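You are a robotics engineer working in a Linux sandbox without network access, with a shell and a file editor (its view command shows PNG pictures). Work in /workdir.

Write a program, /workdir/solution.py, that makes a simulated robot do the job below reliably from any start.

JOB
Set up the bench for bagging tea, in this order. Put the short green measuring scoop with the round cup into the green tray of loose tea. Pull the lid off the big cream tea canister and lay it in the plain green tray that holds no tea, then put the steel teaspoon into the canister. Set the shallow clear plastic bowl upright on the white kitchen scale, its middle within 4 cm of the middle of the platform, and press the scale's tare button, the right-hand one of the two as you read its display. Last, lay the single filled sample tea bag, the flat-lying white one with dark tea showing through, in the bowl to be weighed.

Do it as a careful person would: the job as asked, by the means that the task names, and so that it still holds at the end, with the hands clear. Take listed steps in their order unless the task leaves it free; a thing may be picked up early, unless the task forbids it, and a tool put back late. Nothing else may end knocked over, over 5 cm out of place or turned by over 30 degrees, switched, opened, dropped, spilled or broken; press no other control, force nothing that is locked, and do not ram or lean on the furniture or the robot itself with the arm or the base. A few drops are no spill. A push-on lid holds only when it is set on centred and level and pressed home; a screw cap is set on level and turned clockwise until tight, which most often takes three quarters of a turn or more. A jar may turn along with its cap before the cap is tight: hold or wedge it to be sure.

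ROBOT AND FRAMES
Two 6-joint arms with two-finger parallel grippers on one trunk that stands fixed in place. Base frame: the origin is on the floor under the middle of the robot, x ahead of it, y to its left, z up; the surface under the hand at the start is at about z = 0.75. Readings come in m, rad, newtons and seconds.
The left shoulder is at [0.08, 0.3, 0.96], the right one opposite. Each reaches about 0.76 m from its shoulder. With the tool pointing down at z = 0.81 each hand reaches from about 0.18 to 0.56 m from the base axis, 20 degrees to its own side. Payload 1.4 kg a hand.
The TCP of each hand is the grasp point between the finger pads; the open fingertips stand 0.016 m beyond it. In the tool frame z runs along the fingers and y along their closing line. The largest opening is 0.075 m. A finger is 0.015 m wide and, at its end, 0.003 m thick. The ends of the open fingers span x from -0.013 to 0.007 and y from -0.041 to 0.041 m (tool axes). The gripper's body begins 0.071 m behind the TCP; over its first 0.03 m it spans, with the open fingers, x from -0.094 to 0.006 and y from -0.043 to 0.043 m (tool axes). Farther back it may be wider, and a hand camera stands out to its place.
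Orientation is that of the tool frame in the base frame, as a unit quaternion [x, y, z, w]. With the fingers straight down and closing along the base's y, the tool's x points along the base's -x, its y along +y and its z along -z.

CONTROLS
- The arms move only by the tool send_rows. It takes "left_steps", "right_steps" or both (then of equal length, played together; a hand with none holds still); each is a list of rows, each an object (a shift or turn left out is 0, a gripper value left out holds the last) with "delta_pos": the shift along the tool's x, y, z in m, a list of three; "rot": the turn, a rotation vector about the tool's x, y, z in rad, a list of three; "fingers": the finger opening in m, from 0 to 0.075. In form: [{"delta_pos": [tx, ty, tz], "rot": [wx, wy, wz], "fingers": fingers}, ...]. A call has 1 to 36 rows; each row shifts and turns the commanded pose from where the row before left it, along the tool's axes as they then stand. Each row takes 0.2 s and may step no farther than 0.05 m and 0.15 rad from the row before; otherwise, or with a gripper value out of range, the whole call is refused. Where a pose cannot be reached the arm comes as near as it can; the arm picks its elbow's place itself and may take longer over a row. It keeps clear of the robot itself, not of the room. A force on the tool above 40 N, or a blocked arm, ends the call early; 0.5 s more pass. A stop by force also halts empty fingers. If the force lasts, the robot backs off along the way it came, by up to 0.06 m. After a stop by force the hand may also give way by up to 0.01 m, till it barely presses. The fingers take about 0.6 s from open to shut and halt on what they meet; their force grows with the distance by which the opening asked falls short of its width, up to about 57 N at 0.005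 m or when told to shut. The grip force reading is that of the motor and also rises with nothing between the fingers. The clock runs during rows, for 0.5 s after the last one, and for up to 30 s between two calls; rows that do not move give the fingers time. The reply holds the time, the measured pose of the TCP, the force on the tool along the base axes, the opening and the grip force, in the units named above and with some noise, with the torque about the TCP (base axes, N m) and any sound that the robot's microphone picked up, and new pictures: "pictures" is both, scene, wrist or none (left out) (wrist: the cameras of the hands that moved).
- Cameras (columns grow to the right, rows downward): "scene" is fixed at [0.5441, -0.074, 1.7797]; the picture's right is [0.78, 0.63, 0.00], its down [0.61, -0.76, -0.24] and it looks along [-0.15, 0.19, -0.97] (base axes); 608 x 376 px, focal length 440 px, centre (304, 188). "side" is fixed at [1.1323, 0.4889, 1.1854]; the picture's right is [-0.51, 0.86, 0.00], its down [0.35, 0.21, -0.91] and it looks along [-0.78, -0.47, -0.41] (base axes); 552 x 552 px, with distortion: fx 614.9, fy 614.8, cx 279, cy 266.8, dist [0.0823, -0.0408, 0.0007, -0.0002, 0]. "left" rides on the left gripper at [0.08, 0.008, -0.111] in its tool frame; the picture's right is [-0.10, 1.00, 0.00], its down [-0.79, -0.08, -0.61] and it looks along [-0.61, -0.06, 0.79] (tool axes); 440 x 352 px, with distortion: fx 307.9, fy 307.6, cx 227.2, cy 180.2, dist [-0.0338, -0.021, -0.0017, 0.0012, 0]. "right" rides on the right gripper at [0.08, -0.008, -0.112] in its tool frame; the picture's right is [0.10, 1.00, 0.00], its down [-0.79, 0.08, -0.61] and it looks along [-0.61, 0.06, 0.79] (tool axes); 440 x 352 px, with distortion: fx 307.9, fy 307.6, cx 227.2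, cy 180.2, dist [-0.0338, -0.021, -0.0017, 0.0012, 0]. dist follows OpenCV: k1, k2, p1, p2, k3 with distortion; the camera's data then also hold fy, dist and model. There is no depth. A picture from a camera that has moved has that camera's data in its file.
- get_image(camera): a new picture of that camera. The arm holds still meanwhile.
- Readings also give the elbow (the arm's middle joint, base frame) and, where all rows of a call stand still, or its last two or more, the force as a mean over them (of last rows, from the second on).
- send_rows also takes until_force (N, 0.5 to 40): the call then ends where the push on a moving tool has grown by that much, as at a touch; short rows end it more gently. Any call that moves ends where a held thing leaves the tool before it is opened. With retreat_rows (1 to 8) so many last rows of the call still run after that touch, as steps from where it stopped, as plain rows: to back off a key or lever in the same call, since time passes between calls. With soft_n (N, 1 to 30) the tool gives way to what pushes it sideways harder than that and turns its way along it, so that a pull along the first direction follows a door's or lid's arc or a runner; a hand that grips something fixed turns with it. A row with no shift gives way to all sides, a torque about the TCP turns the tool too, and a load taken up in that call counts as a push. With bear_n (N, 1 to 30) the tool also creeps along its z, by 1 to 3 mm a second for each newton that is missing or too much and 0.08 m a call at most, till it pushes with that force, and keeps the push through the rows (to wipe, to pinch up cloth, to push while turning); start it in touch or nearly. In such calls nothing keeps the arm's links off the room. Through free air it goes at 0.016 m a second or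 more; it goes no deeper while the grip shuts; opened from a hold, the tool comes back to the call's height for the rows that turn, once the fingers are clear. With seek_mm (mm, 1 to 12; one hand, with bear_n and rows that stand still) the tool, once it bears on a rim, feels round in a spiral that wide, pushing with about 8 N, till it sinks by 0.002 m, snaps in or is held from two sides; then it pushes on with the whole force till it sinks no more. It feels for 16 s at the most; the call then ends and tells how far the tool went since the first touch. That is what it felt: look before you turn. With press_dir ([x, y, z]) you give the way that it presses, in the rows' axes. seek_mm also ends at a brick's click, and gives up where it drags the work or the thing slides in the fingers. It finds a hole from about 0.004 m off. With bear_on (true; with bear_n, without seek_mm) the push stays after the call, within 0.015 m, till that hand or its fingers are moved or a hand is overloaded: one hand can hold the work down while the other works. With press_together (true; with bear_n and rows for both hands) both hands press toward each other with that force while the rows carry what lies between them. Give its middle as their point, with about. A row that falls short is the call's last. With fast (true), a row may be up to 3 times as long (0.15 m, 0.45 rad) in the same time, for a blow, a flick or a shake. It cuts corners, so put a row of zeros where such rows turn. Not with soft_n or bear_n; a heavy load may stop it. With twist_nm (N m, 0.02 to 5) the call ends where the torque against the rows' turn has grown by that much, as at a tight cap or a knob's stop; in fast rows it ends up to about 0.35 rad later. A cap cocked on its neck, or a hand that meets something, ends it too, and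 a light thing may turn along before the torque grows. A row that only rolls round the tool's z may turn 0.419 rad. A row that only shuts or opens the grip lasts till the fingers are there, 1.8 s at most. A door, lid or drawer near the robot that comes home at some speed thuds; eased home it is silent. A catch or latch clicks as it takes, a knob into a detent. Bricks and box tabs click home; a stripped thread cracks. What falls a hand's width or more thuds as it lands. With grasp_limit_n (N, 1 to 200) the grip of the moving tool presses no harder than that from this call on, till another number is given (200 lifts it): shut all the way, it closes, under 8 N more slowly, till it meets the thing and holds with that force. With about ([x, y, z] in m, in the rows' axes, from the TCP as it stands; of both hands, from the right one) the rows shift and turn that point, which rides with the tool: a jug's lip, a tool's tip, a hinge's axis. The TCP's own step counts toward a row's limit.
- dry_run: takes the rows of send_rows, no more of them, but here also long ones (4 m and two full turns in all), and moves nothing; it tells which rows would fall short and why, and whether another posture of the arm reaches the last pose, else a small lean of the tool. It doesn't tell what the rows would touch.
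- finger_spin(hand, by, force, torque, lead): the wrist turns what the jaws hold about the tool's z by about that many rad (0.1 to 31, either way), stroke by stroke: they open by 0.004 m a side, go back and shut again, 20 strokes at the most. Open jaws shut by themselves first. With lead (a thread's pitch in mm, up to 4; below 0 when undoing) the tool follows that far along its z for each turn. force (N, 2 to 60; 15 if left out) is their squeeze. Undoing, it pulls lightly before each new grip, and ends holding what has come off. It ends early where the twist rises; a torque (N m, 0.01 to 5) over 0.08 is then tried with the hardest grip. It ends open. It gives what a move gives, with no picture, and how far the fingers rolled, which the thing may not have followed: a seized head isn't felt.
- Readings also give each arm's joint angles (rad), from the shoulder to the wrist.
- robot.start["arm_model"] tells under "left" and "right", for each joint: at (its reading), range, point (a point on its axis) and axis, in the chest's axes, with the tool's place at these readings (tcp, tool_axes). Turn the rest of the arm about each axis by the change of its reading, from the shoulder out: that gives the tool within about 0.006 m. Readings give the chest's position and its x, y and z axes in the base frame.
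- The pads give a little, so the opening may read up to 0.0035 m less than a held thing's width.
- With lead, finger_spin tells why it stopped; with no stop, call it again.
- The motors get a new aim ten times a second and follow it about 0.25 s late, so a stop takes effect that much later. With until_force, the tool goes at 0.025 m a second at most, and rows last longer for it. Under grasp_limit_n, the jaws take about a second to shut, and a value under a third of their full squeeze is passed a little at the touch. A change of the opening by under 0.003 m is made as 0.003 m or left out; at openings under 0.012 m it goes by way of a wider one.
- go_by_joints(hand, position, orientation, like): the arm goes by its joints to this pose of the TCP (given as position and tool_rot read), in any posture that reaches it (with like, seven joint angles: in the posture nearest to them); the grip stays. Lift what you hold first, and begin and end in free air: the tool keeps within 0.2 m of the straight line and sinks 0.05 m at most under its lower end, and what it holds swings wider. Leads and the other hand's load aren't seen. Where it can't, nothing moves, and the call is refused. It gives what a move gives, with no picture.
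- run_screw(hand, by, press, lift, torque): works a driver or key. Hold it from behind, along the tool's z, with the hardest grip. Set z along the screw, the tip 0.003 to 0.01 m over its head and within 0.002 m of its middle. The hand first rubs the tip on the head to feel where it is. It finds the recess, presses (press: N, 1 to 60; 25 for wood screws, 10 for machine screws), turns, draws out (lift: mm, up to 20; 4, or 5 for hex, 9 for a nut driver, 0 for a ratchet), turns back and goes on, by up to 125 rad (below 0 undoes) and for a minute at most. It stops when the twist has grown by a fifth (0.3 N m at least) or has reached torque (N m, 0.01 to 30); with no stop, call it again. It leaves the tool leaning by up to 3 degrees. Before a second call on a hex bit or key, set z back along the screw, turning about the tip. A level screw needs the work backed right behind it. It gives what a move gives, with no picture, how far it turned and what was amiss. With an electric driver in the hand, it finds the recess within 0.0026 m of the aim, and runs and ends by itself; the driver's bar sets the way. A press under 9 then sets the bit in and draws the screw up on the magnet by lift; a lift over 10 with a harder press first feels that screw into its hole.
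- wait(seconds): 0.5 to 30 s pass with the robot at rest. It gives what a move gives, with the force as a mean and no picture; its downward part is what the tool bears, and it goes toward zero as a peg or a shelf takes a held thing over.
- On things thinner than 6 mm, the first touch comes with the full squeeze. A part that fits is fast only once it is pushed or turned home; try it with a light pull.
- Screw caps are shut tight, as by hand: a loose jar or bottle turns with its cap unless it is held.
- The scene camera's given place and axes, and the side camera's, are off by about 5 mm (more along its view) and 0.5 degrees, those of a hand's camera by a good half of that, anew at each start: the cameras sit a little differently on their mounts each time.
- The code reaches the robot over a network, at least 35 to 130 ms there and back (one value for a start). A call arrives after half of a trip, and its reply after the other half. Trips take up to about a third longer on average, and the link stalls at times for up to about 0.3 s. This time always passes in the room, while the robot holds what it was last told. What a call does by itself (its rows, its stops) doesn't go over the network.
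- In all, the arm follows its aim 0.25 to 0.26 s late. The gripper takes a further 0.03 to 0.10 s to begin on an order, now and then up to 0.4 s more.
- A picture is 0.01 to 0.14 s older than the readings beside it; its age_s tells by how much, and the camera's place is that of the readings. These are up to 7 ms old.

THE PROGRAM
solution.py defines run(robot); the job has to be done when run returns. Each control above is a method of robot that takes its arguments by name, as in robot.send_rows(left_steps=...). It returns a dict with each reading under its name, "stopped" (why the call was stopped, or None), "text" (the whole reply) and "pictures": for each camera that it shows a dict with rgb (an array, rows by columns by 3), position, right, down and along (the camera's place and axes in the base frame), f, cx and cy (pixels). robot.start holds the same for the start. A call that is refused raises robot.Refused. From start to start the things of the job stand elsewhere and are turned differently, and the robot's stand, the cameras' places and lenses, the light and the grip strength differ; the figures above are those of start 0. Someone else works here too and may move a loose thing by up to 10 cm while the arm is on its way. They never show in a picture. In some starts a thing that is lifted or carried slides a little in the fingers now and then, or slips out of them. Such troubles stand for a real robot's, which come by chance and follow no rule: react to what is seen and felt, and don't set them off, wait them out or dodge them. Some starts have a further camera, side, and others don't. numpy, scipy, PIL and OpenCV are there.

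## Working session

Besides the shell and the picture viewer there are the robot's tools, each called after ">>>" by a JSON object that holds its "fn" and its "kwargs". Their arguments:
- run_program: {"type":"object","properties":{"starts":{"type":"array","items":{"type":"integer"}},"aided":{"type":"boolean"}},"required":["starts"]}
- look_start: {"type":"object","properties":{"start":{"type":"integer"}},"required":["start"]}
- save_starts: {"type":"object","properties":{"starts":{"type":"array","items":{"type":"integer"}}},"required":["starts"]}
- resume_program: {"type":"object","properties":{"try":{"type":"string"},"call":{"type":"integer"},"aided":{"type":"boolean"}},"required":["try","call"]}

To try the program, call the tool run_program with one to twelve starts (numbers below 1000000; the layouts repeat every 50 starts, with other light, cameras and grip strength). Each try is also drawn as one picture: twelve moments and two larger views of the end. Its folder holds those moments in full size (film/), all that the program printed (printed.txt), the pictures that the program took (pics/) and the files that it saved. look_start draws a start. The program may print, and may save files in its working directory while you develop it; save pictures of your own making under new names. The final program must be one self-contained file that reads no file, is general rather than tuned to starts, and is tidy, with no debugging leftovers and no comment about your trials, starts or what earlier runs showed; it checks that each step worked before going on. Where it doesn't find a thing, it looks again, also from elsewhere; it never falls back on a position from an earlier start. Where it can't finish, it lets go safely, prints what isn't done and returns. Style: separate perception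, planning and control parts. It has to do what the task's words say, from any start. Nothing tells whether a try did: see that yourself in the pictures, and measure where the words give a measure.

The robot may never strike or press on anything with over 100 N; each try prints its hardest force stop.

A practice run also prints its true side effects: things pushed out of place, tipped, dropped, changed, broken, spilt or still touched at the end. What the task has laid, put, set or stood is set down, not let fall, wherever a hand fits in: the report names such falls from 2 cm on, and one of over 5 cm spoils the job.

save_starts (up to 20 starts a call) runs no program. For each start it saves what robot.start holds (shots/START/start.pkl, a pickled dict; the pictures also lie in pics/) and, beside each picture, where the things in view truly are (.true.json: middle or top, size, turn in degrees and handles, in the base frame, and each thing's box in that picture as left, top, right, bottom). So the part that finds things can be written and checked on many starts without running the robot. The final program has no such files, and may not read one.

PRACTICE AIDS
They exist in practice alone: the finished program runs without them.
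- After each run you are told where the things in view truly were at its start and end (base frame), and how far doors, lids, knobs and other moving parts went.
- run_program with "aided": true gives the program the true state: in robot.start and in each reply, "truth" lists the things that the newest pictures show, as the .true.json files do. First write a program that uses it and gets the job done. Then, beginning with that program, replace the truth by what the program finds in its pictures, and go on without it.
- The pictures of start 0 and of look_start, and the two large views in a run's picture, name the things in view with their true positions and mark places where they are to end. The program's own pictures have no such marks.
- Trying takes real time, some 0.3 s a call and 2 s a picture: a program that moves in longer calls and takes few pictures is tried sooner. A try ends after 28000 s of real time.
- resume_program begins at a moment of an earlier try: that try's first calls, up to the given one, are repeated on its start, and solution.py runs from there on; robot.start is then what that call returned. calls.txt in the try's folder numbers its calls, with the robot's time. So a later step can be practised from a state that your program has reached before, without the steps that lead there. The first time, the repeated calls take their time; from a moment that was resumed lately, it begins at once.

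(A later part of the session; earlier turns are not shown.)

>>> {"fn": "run_program", "kwargs": {"starts": [1,2,3,4,6,7,8,9], "aided": true}}

```text
start 1: the program ran to its end; ended at 333 s after 292 calls; force stops 0; side effects: scale bowl tipped; stock canister tipped; scale bowl on the floor; spilled 3 ml or g; stock canister was pushed out of place; something was spilt; picture: runs/010_start1/film.png
truly, at the start (base frame, m): measuring scoop middle [0.685, 0.278, 0.767], turned -123.0 degrees; tea tray middle [0.702, 0.12, 0.78], turned -88.0 degrees; stock canister middle [0.47, 0.27, 0.8], turned -90.0 degrees; spare tray top [0.691, 0.286, 0.754], turned -87.0 degrees; teaspoon middle [0.427, -0.067, 0.757], turned 74.0 degrees; weighing bowl middle [0.47, 0.1, 0.769], turned -90.0 degrees; scale platform top [0.629, -0.064, 0.782], turned -90.0 degrees; tare button middle [0.539, -0.051, 0.772], slid to -0.0 (shut 0.0, open 0.002); sample tea bag middle [0.44, -0.2, 0.757], turned -90.0 degrees; lid middle [0.47, 0.27, 0.858], turned -90.0 degrees; empty tea bag middle [0.567, -0.208, 0.754]; empty tea bag middle [0.577, -0.206, 0.758]; empty tea bag middle [0.576, -0.202, 0.756]; empty tea bag middle [0.584, -0.212, 0.756]; empty tea bag middle [0.587, -0.216, 0.757]; filled tea bag middle [0.603, 0.423, 0.825], turned -89.0 degrees
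truly, at the end (base frame, m): measuring scoop middle [0.656, 0.079, 0.78], turned -171.0 degrees; tea tray middle [0.732, 0.1, 0.78], turned -85.0 degrees; stock canister middle [0.508, -0.125, 0.807], turned -158.0 degrees; spare tray top [0.702, 0.283, 0.754], turned -83.0 degrees; teaspoon middle [0.402, -0.115, 0.757], turned 85.0 degrees; weighing bowl middle [0.247, 0.036, 0.055], turned -72.0 degrees; scale platform top [0.63, -0.064, 0.782], turned -90.0 degrees; tare button middle [0.54, -0.051, 0.772], slid to -0.0 (shut 0.0, open 0.002); sample tea bag middle [0.438, -0.209, 0.757], turned -81.0 degrees; filled tea bag middle [0.607, 0.42, 0.825], turned -89.0 degrees; filled tea bag middle [0.612, 0.496, 0.825], turned -88.0 degrees; filled tea bag middle [0.626, 0.42, 0.825], turned -89.0 degrees; filled tea bag middle [0.629, 0.495, 0.826], turned -90.0 degrees; filled tea bag middle [0.644, 0.42, 0.824], turned -89.0 degrees; filled tea bag middle [0.619, 0.571, 0.826], turned -89.0 degrees; filled tea bag middle [0.65, 0.496, 0.824], turned -88.0 degrees
truly, parts that move: tare button slides from 0 (shut) to 2 (open) mm: -0 at the start, -0 to -0 on the way, -0 at the end; power button slides from 0 (shut) to 2 (open) mm: -0 at the start, -0 to -0 on the way, -0 at the end
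Trouble: the fingers missed the spoon.
Trouble: the spoon is not where it was.
Trouble: the open canister is not where it was.
Trouble: the open canister was not found.
Trouble: the open canister was not found.
Trouble: the open canister was not found.
Not done: put the teaspoon into the canister; set the bowl on the scale; press the tare button; lay the sample bag in the bowl.

start 2: the program ran to its end; ended at 260 s after 247 calls; force stops 0; side effects: none; picture: runs/010_start2/film.png
truly, at the start (base frame, m): measuring scoop middle [0.685, 0.228, 0.767], turned -123.0 degrees; tea tray middle [0.702, 0.07, 0.78], turned -88.0 degrees; stock canister middle [0.444, 0.212, 0.8], turned -80.0 degrees; spare tray top [0.691, 0.236, 0.754], turned -87.0 degrees; teaspoon middle [0.45, -0.1, 0.757], turned 0.0 degrees; weighing bowl middle [0.47, 0.05, 0.769], turned -90.0 degrees; scale platform top [0.629, -0.114, 0.782], turned -90.0 degrees; tare button middle [0.539, -0.101, 0.772], slid to -0.0 (shut 0.0, open 0.002); sample tea bag middle [0.44, -0.25, 0.757], turned -90.0 degrees; lid middle [0.444, 0.212, 0.858], turned -80.0 degrees; empty tea bag middle [0.567, -0.258, 0.754]; empty tea bag middle [0.577, -0.256, 0.758]; empty tea bag middle [0.576, -0.252, 0.756]; empty tea bag middle [0.587, -0.266, 0.757]; filled tea bag middle [0.603, 0.373, 0.825], turned -89.0 degrees; filled tea bag middle [0.623, 0.374, 0.825], turned -90.0 degrees
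truly, at the end (base frame, m): measuring scoop middle [0.632, 0.067, 0.784], turned -177.0 degrees; tea tray middle [0.702, 0.068, 0.78], turned -87.0 degrees; stock canister middle [0.444, 0.212, 0.8], turned -80.0 degrees; spare tray top [0.691, 0.228, 0.754], turned -85.0 degrees; teaspoon middle [0.439, 0.185, 0.815], turned 77.0 degrees; weighing bowl middle [0.641, -0.1, 0.801], turned -104.0 degrees; scale platform top [0.629, -0.114, 0.782], turned -90.0 degrees; tare button middle [0.539, -0.101, 0.772], slid to -0.0 (shut 0.0, open 0.002); sample tea bag middle [0.647, -0.1, 0.794]; empty tea bag middle [0.567, -0.258, 0.754]; empty tea bag middle [0.577, -0.256, 0.758]; empty tea bag middle [0.576, -0.252, 0.756]; empty tea bag middle [0.587, -0.266, 0.757]; filled tea bag middle [0.61, 0.45, 0.825], turned -89.0 degrees
truly, parts that move: tare button slides from 0 (shut) to 2 (open) mm: -0 at the start, -0 to 1.5 on the way, -0 at the end; power button slides from 0 (shut) to 2 (open) mm: -0 at the start, -0 to -0 on the way, -0 at the end
The bench is set up.

start 3: the program ran to its end; ended at 230 s after 238 calls; force stops 0; side effects: none; picture: runs/010_start3/film.png
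truly, at the start (base frame, m): measuring scoop middle [0.585, 0.228, 0.767], turned -123.0 degrees; tea tray middle [0.602, 0.07, 0.78], turned -88.0 degrees; stock canister middle [0.345, 0.241, 0.8], turned 88.0 degrees; spare tray top [0.591, 0.236, 0.754], turned -87.0 degrees; teaspoon middle [0.35, -0.1, 0.757], turned 0.0 degrees; weighing bowl middle [0.37, 0.05, 0.769], turned -90.0 degrees; scale platform top [0.529, -0.114, 0.782], turned -90.0 degrees; tare button middle [0.439, -0.101, 0.772], slid to -0.0 (shut 0.0, open 0.002); sample tea bag middle [0.34, -0.25, 0.757], turned -90.0 degrees; lid middle [0.345, 0.241, 0.858], turned 88.0 degrees; filled tea bag middle [0.503, 0.373, 0.825], turned -89.0 degrees; empty tea bag middle [0.467, -0.258, 0.754]; empty tea bag middle [0.477, -0.256, 0.758]; empty tea bag middle [0.476, -0.252, 0.756]; empty tea bag middle [0.487, -0.266, 0.757]; empty tea bag middle [0.484, -0.262, 0.756]
truly, at the end (base frame, m): measuring scoop middle [0.523, 0.076, 0.782], turned -165.0 degrees; tea tray middle [0.599, 0.068, 0.78], turned -88.0 degrees; stock canister middle [0.345, 0.241, 0.8], turned 88.0 degrees; spare tray top [0.592, 0.223, 0.754], turned -88.0 degrees; teaspoon middle [0.35, -0.1, 0.757], turned 0.0 degrees; weighing bowl middle [0.37, 0.05, 0.769], turned -90.0 degrees; scale platform top [0.529, -0.114, 0.782], turned -90.0 degrees; tare button middle [0.439, -0.101, 0.772], slid to -0.0 (shut 0.0, open 0.002); sample tea bag middle [0.34, -0.25, 0.757], turned -90.0 degrees; empty tea bag middle [0.467, -0.258, 0.754]; empty tea bag middle [0.477, -0.256, 0.758]; empty tea bag middle [0.476, -0.252, 0.756]; empty tea bag middle [0.484, -0.262, 0.756]; empty tea bag middle [0.487, -0.266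, 0.757]; pink basket middle [0.547, -0.262, 0.786], turned -91.0 degrees; empty tea bag middle [0.566, -0.265, 0.797]
truly, parts that move: tare button slides from 0 (shut) to 2 (open) mm: -0 at the start, -0 to -0 on the way, -0 at the end; power button slides from 0 (shut) to 2 (open) mm: -0 at the start, -0 to -0 on the way, -0 at the end
Trouble: the fingers missed the spoon.
Trouble: the open canister is not where it was.
Trouble: the open canister was not found.
Trouble: the open canister is not where it was.
Trouble: the open canister was not found.
Trouble: the open canister is not where it was.
Not done: put the teaspoon into the canister; set the bowl on the scale; press the tare button; lay the sample bag in the bowl.

start 4: the program ran to its end; ended at 304 s after 273 calls; force stops 0; side effects: none; picture: runs/010_start4/film.png
truly, at the start (base frame, m): measuring scoop middle [0.635, 0.178, 0.767], turned -123.0 degrees; tea tray middle [0.652, 0.02, 0.78], turned -88.0 degrees; stock canister middle [0.398, 0.175, 0.8], turned 24.0 degrees; spare tray top [0.641, 0.186, 0.754], turned -87.0 degrees; teaspoon middle [0.4, -0.15, 0.757], turned 0.0 degrees; weighing bowl middle [0.42, 0.0, 0.769], turned -90.0 degrees; scale platform top [0.579, -0.164, 0.782], turned -90.0 degrees; tare button middle [0.489, -0.151, 0.772], slid to -0.0 (shut 0.0, open 0.002); sample tea bag middle [0.39, -0.3, 0.757], turned -90.0 degrees; lid middle [0.398, 0.175, 0.858], turned 24.0 degrees; filled tea bag middle [0.553, 0.323, 0.825], turned -89.0 degrees; empty tea bag middle [0.517, -0.308, 0.754]; empty tea bag middle [0.527, -0.306, 0.758]; empty tea bag middle [0.526, -0.302, 0.756]; empty tea bag middle [0.537, -0.316, 0.757];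 filled tea bag middle [0.573, 0.324, 0.825], turned -90.0 degrees
truly, at the end (base frame, m): measuring scoop middle [0.582, 0.029, 0.776], turned -159.0 degrees; tea tray middle [0.648, 0.025, 0.78], turned -90.0 degrees; stock canister middle [0.397, 0.175, 0.8], turned 24.0 degrees; spare tray top [0.645, 0.18, 0.754], turned -90.0 degrees; teaspoon middle [0.386, 0.146, 0.818], turned 59.0 degrees; weighing bowl middle [0.593, -0.145, 0.801], turned -157.0 degrees; scale platform top [0.579, -0.164, 0.782], turned -90.0 degrees; tare button middle [0.489, -0.151, 0.772], slid to -0.0 (shut 0.0, open 0.002); sample tea bag middle [0.598, -0.145, 0.794]; empty tea bag middle [0.517, -0.308, 0.754]; empty tea bag middle [0.527, -0.306, 0.758]; empty tea bag middle [0.526, -0.302, 0.756]; empty tea bag middle [0.537, -0.316, 0.757]; filled tea bag middle [0.567, 0.474, 0.826], turned -89.0 degrees; filled tea bag middle [0.56, 0.4, 0.825], turned -89.0 degrees; power button middle [0.495, -0.131, 0.772], slid to -0.0 (shut 0.0, open 0.002)
truly, parts that move: tare button slides from 0 (shut) to 2 (open) mm: -0 at the start, -0 to 1.5 on the way, -0 at the end; power button slides from 0 (shut) to 2 (open) mm: -0 at the start, -0 to -0 on the way, -0 at the end
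Trouble: the left hand finds no way to take the bag.
Trouble: the bag is not where it was.
The bench is set up.

start 6: the program ran to its end; ended at 285 s after 268 calls; force stops 0; side effects: none; picture: runs/010_start6/film.png
truly, at the start (base frame, m): measuring scoop middle [0.635, 0.228, 0.767], turned -123.0 degrees; tea tray middle [0.652, 0.07, 0.78], turned -88.0 degrees; stock canister middle [0.4, 0.211, 0.8], turned 99.0 degrees; spare tray top [0.641, 0.236, 0.754], turned -87.0 degrees; teaspoon middle [0.367, -0.116, 0.757], turned 83.0 degrees; weighing bowl middle [0.42, 0.05, 0.769], turned -90.0 degrees; scale platform top [0.579, -0.114, 0.782], turned -90.0 degrees; tare button middle [0.489, -0.101, 0.772], slid to -0.0 (shut 0.0, open 0.002); sample tea bag middle [0.39, -0.25, 0.757], turned -90.0 degrees; lid middle [0.4, 0.211, 0.858], turned 99.0 degrees; empty tea bag middle [0.517, -0.258, 0.754]; empty tea bag middle [0.527, -0.256, 0.758]; empty tea bag middle [0.526, -0.252, 0.756]; filled tea bag middle [0.553, 0.373, 0.825], turned -89.0 degrees; empty tea bag middle [0.537, -0.266, 0.757]; filled tea bag middle [0.573, 0.374, 0.825], turned -90.0 degrees
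truly, at the end (base frame, m): measuring scoop middle [0.587, 0.059, 0.78], turned -166.0 degrees; tea tray middle [0.652, 0.07, 0.78], turned -88.0 degrees; stock canister middle [0.4, 0.211, 0.8], turned 99.0 degrees; spare tray top [0.641, 0.236, 0.754], turned -87.0 degrees; teaspoon middle [0.427, 0.216, 0.815], turned -179.0 degrees; weighing bowl middle [0.589, -0.1, 0.801], turned -160.0 degrees; scale platform top [0.579, -0.114, 0.782], turned -90.0 degrees; tare button middle [0.489, -0.101, 0.772], slid to -0.0 (shut 0.0, open 0.002); sample tea bag middle [0.593, -0.101, 0.794]; empty tea bag middle [0.517, -0.258, 0.754]; empty tea bag middle [0.527, -0.256, 0.758]; empty tea bag middle [0.526, -0.252, 0.756]; empty tea bag middle [0.537, -0.266, 0.757]; filled tea bag middle [0.56, 0.45, 0.825], turned -89.0 degrees; filled tea bag middle [0.567, 0.524, 0.826], turned -89.0 degrees; filled tea bag middle [0.553, 0.373, 0.825], turned -89.0 degrees
truly, parts that move: tare button slides from 0 (shut) to 2 (open) mm: -0 at the start, -0 to 0.8 on the way, -0 at the end; power button slides from 0 (shut) to 2 (open) mm: -0 at the start, -0 to -0 on the way, -0 at the end
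The bench is set up.

start 7: the program ran to its end; ended at 286 s after 266 calls; force stops 0; side effects: none; picture: runs/010_start7/film.png
truly, at the start (base frame, m): measuring scoop middle [0.635, 0.228, 0.767], turned -123.0 degrees; tea tray middle [0.652, 0.07, 0.78], turned -88.0 degrees; stock canister middle [0.402, 0.222, 0.8], turned -104.0 degrees; spare tray top [0.641, 0.236, 0.754], turned -87.0 degrees; teaspoon middle [0.4, -0.1, 0.757], turned 0.0 degrees; weighing bowl middle [0.42, 0.05, 0.769], turned -90.0 degrees; scale platform top [0.579, -0.114, 0.782], turned -90.0 degrees; tare button middle [0.489, -0.101, 0.772], slid to -0.0 (shut 0.0, open 0.002); sample tea bag middle [0.39, -0.25, 0.757], turned -90.0 degrees; lid middle [0.402, 0.222, 0.858], turned -104.0 degrees; empty tea bag middle [0.517, -0.258, 0.754]; filled tea bag middle [0.553, 0.373, 0.825], turned -89.0 degrees; empty tea bag middle [0.527, -0.256, 0.758]; empty tea bag middle [0.526, -0.252, 0.756]; empty tea bag middle [0.537, -0.266, 0.757]; filled tea bag middle [0.573, 0.374, 0.825], turned -90.0 degrees
truly, at the end (base frame, m): measuring scoop middle [0.584, 0.076, 0.784], turned -175.0 degrees; tea tray middle [0.652, 0.07, 0.78], turned -89.0 degrees; stock canister middle [0.401, 0.222, 0.8], turned -103.0 degrees; spare tray top [0.641, 0.236, 0.754], turned -87.0 degrees; teaspoon middle [0.39, 0.193, 0.816], turned 62.0 degrees; weighing bowl middle [0.588, -0.104, 0.801], turned -104.0 degrees; scale platform top [0.577, -0.114, 0.782], turned -89.0 degrees; tare button middle [0.487, -0.103, 0.772], slid to -0.0 (shut 0.0, open 0.002); sample tea bag middle [0.593, -0.101, 0.794]; empty tea bag middle [0.517, -0.259, 0.75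]; empty tea bag middle [0.527, -0.256, 0.758]; filled tea bag middle [0.56, 0.45, 0.825], turned -89.0 degrees; empty tea bag middle [0.537, -0.266, 0.757]; filled tea bag middle [0.567, 0.524, 0.826], turned -89.0 degrees; filled tea bag middle [0.553, 0.373, 0.825], turned -89.0 degrees; filled tea bag middle [0.586, 0.524, 0.824], turned -90.0 degrees
truly, parts that move: tare button slides from 0 (shut) to 2 (open) mm: -0 at the start, -0 to 1.5 on the way, -0 at the end; power button slides from 0 (shut) to 2 (open) mm: -0 at the start, -0 to -0 on the way, -0 at the end
Trouble: the tare button did not click.
The bench is set up.

start 8: the program ran to its end; ended at 268 s after 249 calls; force stops 0; side effects: none; picture: runs/010_start8/film.png
truly, at the start (base frame, m): measuring scoop middle [0.635, 0.228, 0.767], turned -123.0 degrees; tea tray middle [0.652, 0.07, 0.78], turned -88.0 degrees; stock canister middle [0.42, 0.22, 0.8], turned -90.0 degrees; spare tray top [0.641, 0.236, 0.754], turned -87.0 degrees; teaspoon middle [0.39, -0.121, 0.757], turned -94.0 degrees; weighing bowl middle [0.42, 0.05, 0.769], turned -90.0 degrees; scale platform top [0.579, -0.114, 0.782], turned -90.0 degrees; tare button middle [0.489, -0.101, 0.772], slid to -0.0 (shut 0.0, open 0.002); sample tea bag middle [0.39, -0.25, 0.757], turned -90.0 degrees; lid middle [0.42, 0.22, 0.858], turned -90.0 degrees; empty tea bag middle [0.517, -0.258, 0.754]; empty tea bag middle [0.526, -0.263, 0.755]; empty tea bag middle [0.527, -0.256, 0.758]; empty tea bag middle [0.526, -0.252, 0.756]; empty tea bag middle [0.534, -0.262, 0.756]; empty tea bag middle [0.537, -0.266, 0.757]
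truly, at the end (base frame, m): measuring scoop middle [0.585, 0.056, 0.779], turned -157.0 degrees; tea tray middle [0.652, 0.07, 0.78], turned -89.0 degrees; stock canister middle [0.419, 0.22, 0.8], turned -90.0 degrees; spare tray top [0.641, 0.236, 0.754], turned -87.0 degrees; teaspoon middle [0.452, 0.226, 0.816], turned -156.0 degrees; weighing bowl middle [0.59, -0.096, 0.801], turned -158.0 degrees; scale platform top [0.579, -0.114, 0.782], turned -90.0 degrees; tare button middle [0.489, -0.101, 0.772], slid to -0.0 (shut 0.0, open 0.002); sample tea bag middle [0.596, -0.098, 0.794]; empty tea bag middle [0.517, -0.259, 0.75]; empty tea bag middle [0.526, -0.263, 0.755]; empty tea bag middle [0.527, -0.256, 0.758]; empty tea bag middle [0.526, -0.252, 0.756]; empty tea bag middle [0.534, -0.262, 0.756]; empty tea bag middle [0.537, -0.266, 0.757]; filled tea bag middle [0.56, 0.45, 0.825], turned -89.0 degrees
truly, parts that move: tare button slides from 0 (shut) to 2 (open) mm: -0 at the start, -0 to 1.5 on the way, -0 at the end; power button slides from 0 (shut) to 2 (open) mm: -0 at the start, -0 to -0 on the way, -0 at the end
The bench is set up.

start 9: the program ran to its end; ended at 279 s after 261 calls; force stops 0; side effects: none; picture: runs/010_start9/film.png
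truly, at the start (base frame, m): measuring scoop middle [0.635, 0.228, 0.767], turned -123.0 degrees; tea tray middle [0.652, 0.07, 0.78], turned -88.0 degrees; stock canister middle [0.42, 0.22, 0.8], turned -90.0 degrees; spare tray top [0.641, 0.236, 0.754], turned -87.0 degrees; teaspoon middle [0.391, -0.127, 0.757], turned -104.0 degrees; weighing bowl middle [0.42, 0.05, 0.769], turned -90.0 degrees; scale platform top [0.579, -0.114, 0.782], turned -90.0 degrees; tare button middle [0.489, -0.101, 0.772], slid to -0.0 (shut 0.0, open 0.002); sample tea bag middle [0.39, -0.25, 0.757], turned -90.0 degrees; lid middle [0.42, 0.22, 0.858], turned -90.0 degrees; empty tea bag middle [0.517, -0.258, 0.754]; empty tea bag middle [0.527, -0.256, 0.758]; empty tea bag middle [0.526, -0.252, 0.756]; filled tea bag middle [0.553, 0.373, 0.825], turned -89.0 degrees; empty tea bag middle [0.534, -0.262, 0.756]; empty tea bag middle [0.537, -0.266, 0.757]
truly, at the end (base frame, m): measuring scoop middle [0.582, 0.046, 0.779], turned -162.0 degrees; tea tray middle [0.651, 0.052, 0.78], turned -82.0 degrees; stock canister middle [0.419, 0.22, 0.8], turned -90.0 degrees; spare tray top [0.625, 0.205, 0.754], turned -82.0 degrees; teaspoon middle [0.444, 0.23, 0.814], turned -178.0 degrees; weighing bowl middle [0.597, -0.112, 0.801], turned -108.0 degrees; scale platform top [0.579, -0.114, 0.782], turned -90.0 degrees; tare button middle [0.489, -0.101, 0.772], slid to -0.0 (shut 0.0, open 0.002); sample tea bag middle [0.602, -0.112, 0.794]; empty tea bag middle [0.517, -0.258, 0.754]; empty tea bag middle [0.527, -0.256, 0.758]; empty tea bag middle [0.526, -0.252, 0.756]; empty tea bag middle [0.534, -0.262, 0.756]; empty tea bag middle [0.537, -0.266, 0.757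]; filled tea bag middle [0.56, 0.45, 0.825], turned -89.0 degrees; filled tea bag middle [0.567, 0.524, 0.826], turned -89.0 degrees
truly, parts that move: tare button slides from 0 (shut) to 2 (open) mm: -0 at the start, -0 to 1.5 on the way, -0 at the end; power button slides from 0 (shut) to 2 (open) mm: -0 at the start, -0 to -0 on the way, -0 at the end
The bench is set up.
```

```bash
cd /workdir && ls && wc -l src/*.py dev/*.py && cat src/10_head.py src/30_kin.py
```

```text
__pycache__
build.sh
dev
pics
runs
shots
solution.py
src
start0
tools
view
  143 src/10_head.py
  446 src/20_vision.py
  201 src/30_kin.py
  203 src/35_plan.py
  130 src/40_control.py
  148 src/45_bench.py
  257 src/50_job.py
  115 dev/base.py
   25 dev/e1.py
   35 dev/e2.py
   50 dev/e3.py
   16 dev/e4.py
   40 dev/e5.py
   89 dev/harness.py
   24 dev/truth.py
 1922 total
"""Sets up the bench for bagging tea: scoop, lid, teaspoon, bowl, tare button, sample bag.

Parts: measures and geometry, perception, planning, control, and the steps of the job.
All lengths are in metres and all places in the robot's base frame.
"""
import copy
import re
from dataclasses import dataclass

import cv2
import numpy as np
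from scipy.linalg import block_diag
from scipy.spatial.transform import Rotation, Slerp

# =====================================================================================
# Measures and geometry
# =====================================================================================

TABLE_Z = 0.75
TRAY_HALF = np.array([0.1440, 0.0765])     # half length and half width over the flange
TRAY_FLANGE = 0.012
TRAY_HEIGHT = 0.060
TRAY_FLOOR = 0.004
TEA_DEPTH = 0.018
SCOOP_RADIUS = 0.0252
SCOOP_HEIGHT = 0.025
SCOOP_HANDLE = 0.049                       # from the cup's middle to the handle's end
CAN_RADIUS = 0.058
CAN_HEIGHT = 0.100
LID_RADIUS = 0.061
LID_SEAT = 0.086                           # the lid's lower edge above the canister's foot
KNOB_HEIGHT = 0.038                        # the knob's middle above the lid's lower edge
KNOB_RADIUS = 0.011
SPOON_LENGTH = 0.140
BOWL_RADIUS = 0.0795
BOWL_HEIGHT = 0.038
PLATFORM_RADIUS = 0.052
PLATFORM_HEIGHT = 0.032
TARE_BUTTON = np.array([-0.090, -0.0105, 0.024])   # scale's frame: x away from the reader
BAG_HALF = np.array([0.050, 0.036])
BASKET_HALF = np.array([0.156, 0.068])
BASKET_HEIGHT = 0.073
CLUTTER_HALF = np.array([0.16, 0.15])      # kept clear of beside the plain tray, whatever stands there
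CLUTTER_HEIGHT = 0.125
SAFE_LEVEL = TABLE_Z + 0.17                # an empty hand at this height passes over everything

OPEN = 0.075
FINGER_TIP = 0.016                         # the fingertips beyond the TCP
UP = np.array([0.0, 0.0, 1.0])
TOOL_DOWN = np.diag([-1.0, 1.0, -1.0])


def rotation(vector):
    return Rotation.from_rotvec(vector).as_matrix()


def rotation_vector(matrix):
    return Rotation.from_matrix(matrix).as_rotvec()


def transposed(matrix):
    return np.swapaxes(matrix, -1, -2)


def turn(axis, angle):
    """Rotation about the axis 'x', 'y' or 'z'; an array of angles gives an array of them."""
    return rotation(np.multiply.outer(angle, np.eye(3)['xyz'.index(axis)]))


def direction(angle):
    """Level unit vector(s) at this angle from the base's x."""
    return np.stack([np.cos(angle), np.sin(angle), np.zeros_like(angle, dtype=float)], -1)


def bearing(vector):
    return np.arctan2(vector[..., 1], vector[..., 0])


def wrap(angle):
    return (angle + np.pi) % (2 * np.pi) - np.pi


def limited(vector, length):
    return vector * min(1.0, length / max(np.linalg.norm(vector), 1e-9))


def level_distance(a, b):
    return float(np.linalg.norm((np.asarray(a) - b)[:2]))


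def tool_axes(heading, pitch, roll=0.0, lean=0.0):
    """Tool pointing down, pitched toward the heading, rolled, then leant about its closing line."""
    return turn('z', heading) @ turn('y', -pitch) @ TOOL_DOWN @ turn('z', roll) @ turn('y', lean)


def ring(radius, z=0.0, count=48, middle=(0.0, 0.0)):
    return direction(np.arange(count) * 2 * np.pi / count) * radius + [middle[0], middle[1], z]


def path(corners, step=0.004):
    """Evenly spaced points along the line through these corners."""
    corners = np.array(corners, float)
    run = np.r_[0, np.cumsum(np.linalg.norm(np.diff(corners, axis=0), axis=1))]
    count = max(1, round(run[-1] / step))
    at = (np.arange(count) + 0.5) * run[-1] / count
    return np.stack([np.interp(at, run, column) for column in corners.T], 1)


def frame(half, z, step=0.008, middle=0.0):
    """Points round a level rectangle."""
    return path([(middle + a * half[0], b * half[1], z) for a, b in ((1, 1), (-1, 1), (-1, -1), (1, -1), (1, 1))], step)


def both_sides(points):
    """The points, then their mirror image about the x-z plane in reverse order."""
    return np.r_[points, points[::-1] * [1, -1, 1]]


def grid(*values):
    """All combinations of the values, one flat array for each."""
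    return [a.ravel() for a in np.meshgrid(*values, indexing='ij')]


def apply(axes, vector):
    """Turns vector(s) by rotation(s)."""
    return np.einsum('...ij,...j->...i', axes, vector)


@dataclass
class Thing:
    """Where a thing stands: the origin of its shape (on its foot) and its turn about z."""
    kind: str
    place: np.ndarray
    yaw: float = 0.0

    def point(self, local):
        return self.place + np.asarray(local) @ turn('z', self.yaw).T

    def shifted(self, vector):
        return Thing(self.kind, self.place + vector, self.yaw)

    def local(self, point):
        return (np.asarray(point) - self.place) @ turn('z', self.yaw)


# =====================================================================================
# Planning
# =====================================================================================

class Kinematics:
    """Closed-form kinematics of one arm: a turning shoulder, three pitch joints and a wrist.

    The hand is truly turned from its reading by wrist_error, given in the axes before the last joint.
    """

    MOVING = [0, 1, 3, 4, 5, 6]

    def __init__(self, model, chest):
        at, points, axes = (np.array(model[key]) for key in ('at', 'point', 'axis'))
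        self.limits = np.array(model['range'])[self.MOVING]
        self.base = points[0] + chest
        self.sense = np.sign(axes[0][2])
        plane = np.array([np.cross(axes[1], UP), UP])
        upper, fore = plane @ (points[3] - points[1]), plane @ (points[4] - points[3])
        wrist = points[6] + axes[6] * ((points[5] - points[6]) @ axes[6])
        self.shoulder = plane @ (points[1] - points[0])
        self.links = np.linalg.norm([upper, fore, plane @ (wrist - points[4])], axis=1)
        self.zeros = np.array([np.arctan2(*upper) - at[1], np.arctan2(*fore) - at[1] - at[3], 0.0])
        self.wrist = np.array(model['tool_axes']) @ (wrist - model['tcp'])
        self.wrist_error = np.zeros(3)

    def heading(self, point):
        return bearing(point - self.base)

    def chain(self, joints):
        """Elbow, wrist pitch joint and wrist centre, and the axes of the last pitch link."""
        heading = self.sense * joints[..., 0]
        out = direction(heading)
        angles = np.cumsum(joints[..., 1:4], -1) + self.zeros
        points = [self.base + out * self.shoulder[0] + UP * self.shoulder[1]]
        for i, length in enumerate(self.links):
            angle = angles[..., i, None]
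            points.append(points[-1] + length * (out * np.sin(angle) + UP * np.cos(angle)))
        return *points[1:], turn('z', heading) @ turn('y', angles[..., 2])

    def forward(self, joints):
        *_, centre, link = self.chain(joints)
        axes = link @ turn('x', self.sense * (joints[..., 4] - np.pi / 2)) @ turn('z', self.sense * joints[..., 5])
        return centre - apply(axes, self.wrist), axes

    def inverse(self, place, axes):
        """Joint angles, and how much room (about in rad; below 0: out of reach) they leave."""
        centre = place + apply(axes, self.wrist) - self.base
        heading = bearing(centre)
        local = turn('z', -heading) @ axes
        x, z = local[..., 0], local[..., 2]
        pitch = np.arctan2(z[..., 0], z[..., 2]) % (2 * np.pi)
        x_unrolled = turn('y', pitch)[..., 0]
        roll = np.arctan2((x * np.cross(z, x_unrolled)).sum(-1), (x * x_unrolled).sum(-1))
        upper, fore, last = self.links
        out = np.hypot(centre[..., 0], centre[..., 1]) - self.shoulder[0] - last * np.sin(pitch)
        up = centre[..., 2] - self.shoulder[1] - last * np.cos(pitch)
        span, line = np.hypot(out, up), np.arctan2(out, up)
        first = line - np.arccos(np.clip((upper ** 2 + span ** 2 - fore ** 2) / (2 * upper * span), -1, 1))
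        second = line + np.arccos(np.clip((fore ** 2 + span ** 2 - upper ** 2) / (2 * fore * span), -1, 1))
        first, second = first - self.zeros[0], second - self.zeros[1]
        joints = np.stack([self.sense * heading, first, second - first, pitch - second,
                           np.pi / 2 - self.sense * np.arcsin(np.clip(z[..., 1], -1, 1)), self.sense * roll], -1)
        room = np.minimum(joints - self.limits[:, 0], self.limits[:, 1] - joints).min(-1)
        return joints, np.minimum(room, 10 * (upper + fore - span))

    def roll(self, place, axes):
        return turn('z', self.sense * self.inverse(place, axes)[0][..., 5])

    def misreading(self, place, axes):
        roll = self.roll(place, axes)
        return transposed(roll) @ rotation(self.wrist_error) @ roll

    def as_true(self, place, read_axes):
        return read_axes @ self.misreading(place, read_axes)

    def as_read(self, place, true_axes):
        return true_axes @ transposed(self.misreading(place, true_axes))

    def room(self, place, true_axes):
        return self.inverse(place, self.as_read(place, true_axes))[1]


# ----- Keeping clear -----------------------------------------------------------------

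CAMERA = np.array([0.080, 0.0, -0.111])
CAMERA_SLANT = np.radians(37.6)


def hand_balls(opening):
    """Balls (x, y, z and radius in the tool frame) round the hand; the last two are its fingertips."""
    balls = [(0.086, 0.0, -0.118, 0.022), (0.05, 0.0, -0.122, 0.008), (0.02, 0.0, -0.125, 0.008),
             (-0.044, 0.0, -0.115, 0.032), (-0.044, 0.0, -0.165, 0.032)]
    balls += [(x, y, -0.083, 0.012) for x in (-0.084, -0.044, -0.004) for y in (-0.033, 0.0, 0.033)]
    finger = [(0.004, -0.02, 0.004), (0.002, -0.04, 0.007), (0.0, -0.06, 0.011), (-0.025, -0.014, 0.003),
              (-0.036, -0.033, 0.005), (-0.047, -0.05, 0.007), (-0.07, -0.064, 0.008), (-0.086, -0.066, 0.009),
              (0.0, 0.008, 0.003)]
    balls += [(x, side * (opening / 2 + radius), z, radius) for x, z, radius in finger for side in (-1, 1)]
    return np.array(balls)


def box_outline_distance(local, half):
    beyond = np.abs(local[..., :2]) - half
    return np.linalg.norm(np.maximum(beyond, 0), axis=-1) + np.minimum(beyond.max(-1), 0)


def thing_distance(thing, points):
    """Distance from points to an upright solid or wall that stands in for the thing."""
    local = thing.local(points)
    radial = np.hypot(local[..., 0], local[..., 1])
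    if thing.kind in ('tea tray', 'plain tray'):
        outside, height = np.abs(box_outline_distance(local, TRAY_HALF) + 0.008) - 0.008, TRAY_HEIGHT
    elif thing.kind == 'basket':
        outside, height = box_outline_distance(local, BASKET_HALF), BASKET_HEIGHT
    elif thing.kind == 'clutter':
        outside, height = box_outline_distance(local, CLUTTER_HALF), CLUTTER_HEIGHT
    elif thing.kind in ('scale', 'loaded scale'):
        outside, height = np.hypot((local[..., 0] + 0.023) * 0.78, local[..., 1]) - 0.068, PLATFORM_HEIGHT
    elif thing.kind == 'open canister':
        outside, height = np.abs(radial - CAN_RADIUS + 0.002) - 0.002, CAN_HEIGHT
    elif thing.kind == 'bowl':
        outside, height = np.abs(radial - BOWL_RADIUS + 0.006) - 0.006, BOWL_HEIGHT
    elif thing.kind == 'canister':
        outside, height = radial - LID_RADIUS, np.where(radial < 0.035, 0.133, 0.11)
    else:
        radius, height = {'lid': (0.05, 0.04), 'scoop': (SCOOP_RADIUS, SCOOP_HEIGHT), 'bag': (0.04, 0.016),
                          'spoon': (0.01, 0.01)}[thing.kind]
        outside = radial - radius
    above = local[..., 2] - height
    return np.hypot(np.maximum(outside, 0), np.maximum(above, 0)) + np.minimum(np.maximum(outside, above), 0)


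def clearance(kinematics, place, axes, opening, obstacles, load=None):
    """The least gap that the hand, wrist, forearm and any load (tool-frame points) leave to the table and obstacles."""
    elbow, pitch_joint, centre, link = kinematics.chain(kinematics.inverse(place, axes)[0])
    balls = hand_balls(opening)
    if load is not None:
        balls = np.r_[np.c_[load, np.zeros(len(load))], balls]
    arm = np.stack([centre + 0.065 * link[..., 0], pitch_joint, 0.7 * pitch_joint + 0.3 * elbow], -2)
    points = np.concatenate([arm, place[..., None, :] + balls[:, :3] @ transposed(axes)], -2)
    above_table = points[..., 2] - TABLE_Z
    above_table[..., -2:] = np.inf
    gaps = np.min([above_table] + [thing_distance(thing, points) for thing in obstacles], 0)
    return (gaps - np.r_[0.04, 0.045, 0.035, balls[:, 3]]).min(-1)


def merit(kinematics, places, axes, opening, obstacles, rise):
    """0 for poses with ample room and clearance, less for tight ones, minus infinity for unusable ones."""
    room = np.minimum(kinematics.room(places, axes), kinematics.room(places + rise * UP, axes))
    usable = room > 0.08
    gap = np.zeros(len(room))
    gap[usable] = clearance(kinematics, places[usable], axes[usable], opening, obstacles)
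    value = -2 * np.maximum(0.3 - room, 0) - 40 * np.maximum(0.014 - gap, 0)
    return np.where(usable & (gap > 0), value, -np.inf)


def plan_route(kinematics, start, goal, opening, obstacles, lowest, load=None):
    """Poses as read: straight up from the start, then a swing of the joints to above the goal, no higher than needed."""
    best, best_gap = None, -np.inf
    for level in lowest + np.arange(0, 0.26, 0.012):
        ends = [(np.r_[place[:2], max(place[2], level)], axes) for place, axes in (start, goal)]
        joints, rooms = zip(*(kinematics.inverse(*end) for end in ends))
        if best is not None and min(rooms) < 0.03:
            break
        places, axes = kinematics.forward(np.linspace(*joints, 40))
        places[[0, -1]], axes[[0, -1]] = zip(*ends)
        gap = clearance(kinematics, places, axes, opening, obstacles, load).min()
        if gap > best_gap:
            best, best_gap = (places, axes), gap
        if gap > 0.022:
            break
    return best


# ----- Where to look from ------------------------------------------------------------

def share_in_view(places, axes, points):
    """For poses of the hand: the share of the points that its camera sees past the fingers."""
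    local = ((points - places[:, None]) @ axes - CAMERA) @ turn('y', -CAMERA_SLANT)
    across, up = (local[..., i] / np.maximum(local[..., 2], 1e-3) for i in (1, 0))
    return ((np.abs(across) < 0.58) & (up < 0.48) & ((up > 0.16) | ((np.abs(across) < 0.2) & (up > -0.2)))).mean(1)


def plan_look(kinematics, points, obstacles, like=None):
    """A pose well above the bench from which the camera sees the points, turned like the given axes if it can be."""
    middle = points.mean(0)
    swing, pitch, roll = grid(np.radians([-25, 0, 25]), np.radians(np.arange(-20, 41, 10)), np.radians(np.arange(-135, 136, 45)))
    turns = tool_axes(kinematics.heading(middle) + swing, pitch, roll)
    if like is not None:
        turns = np.r_[turns, like[None]]
    chosen, slant, distance = grid(np.arange(len(turns)), np.radians([18, 24, 30, 36]), np.arange(0.2, 0.46, 0.04))
    axes, rays = turns[chosen], turn('y', -slant)[..., 2]
    places = middle - apply(axes, CAMERA + distance[:, None] * rays)
    liking = 3 * share_in_view(places, axes, points) - 1.5 * distance - 1.5 * np.maximum(apply(axes, rays)[:, 2] + 0.8, 0)
    liking -= 0.4 * np.linalg.norm(rotation_vector(axes @ (TOOL_DOWN if like is None else like).T), axis=1) ** 1.5 / 2
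    liking[(places[:, 2] < SAFE_LEVEL) | (np.abs(places[:, 1]) > 0.42)] = -np.inf
    liking += merit(kinematics, places, axes, OPEN, obstacles, 0.0)
    best = liking.argmax()
    return places[best], axes[best]
```

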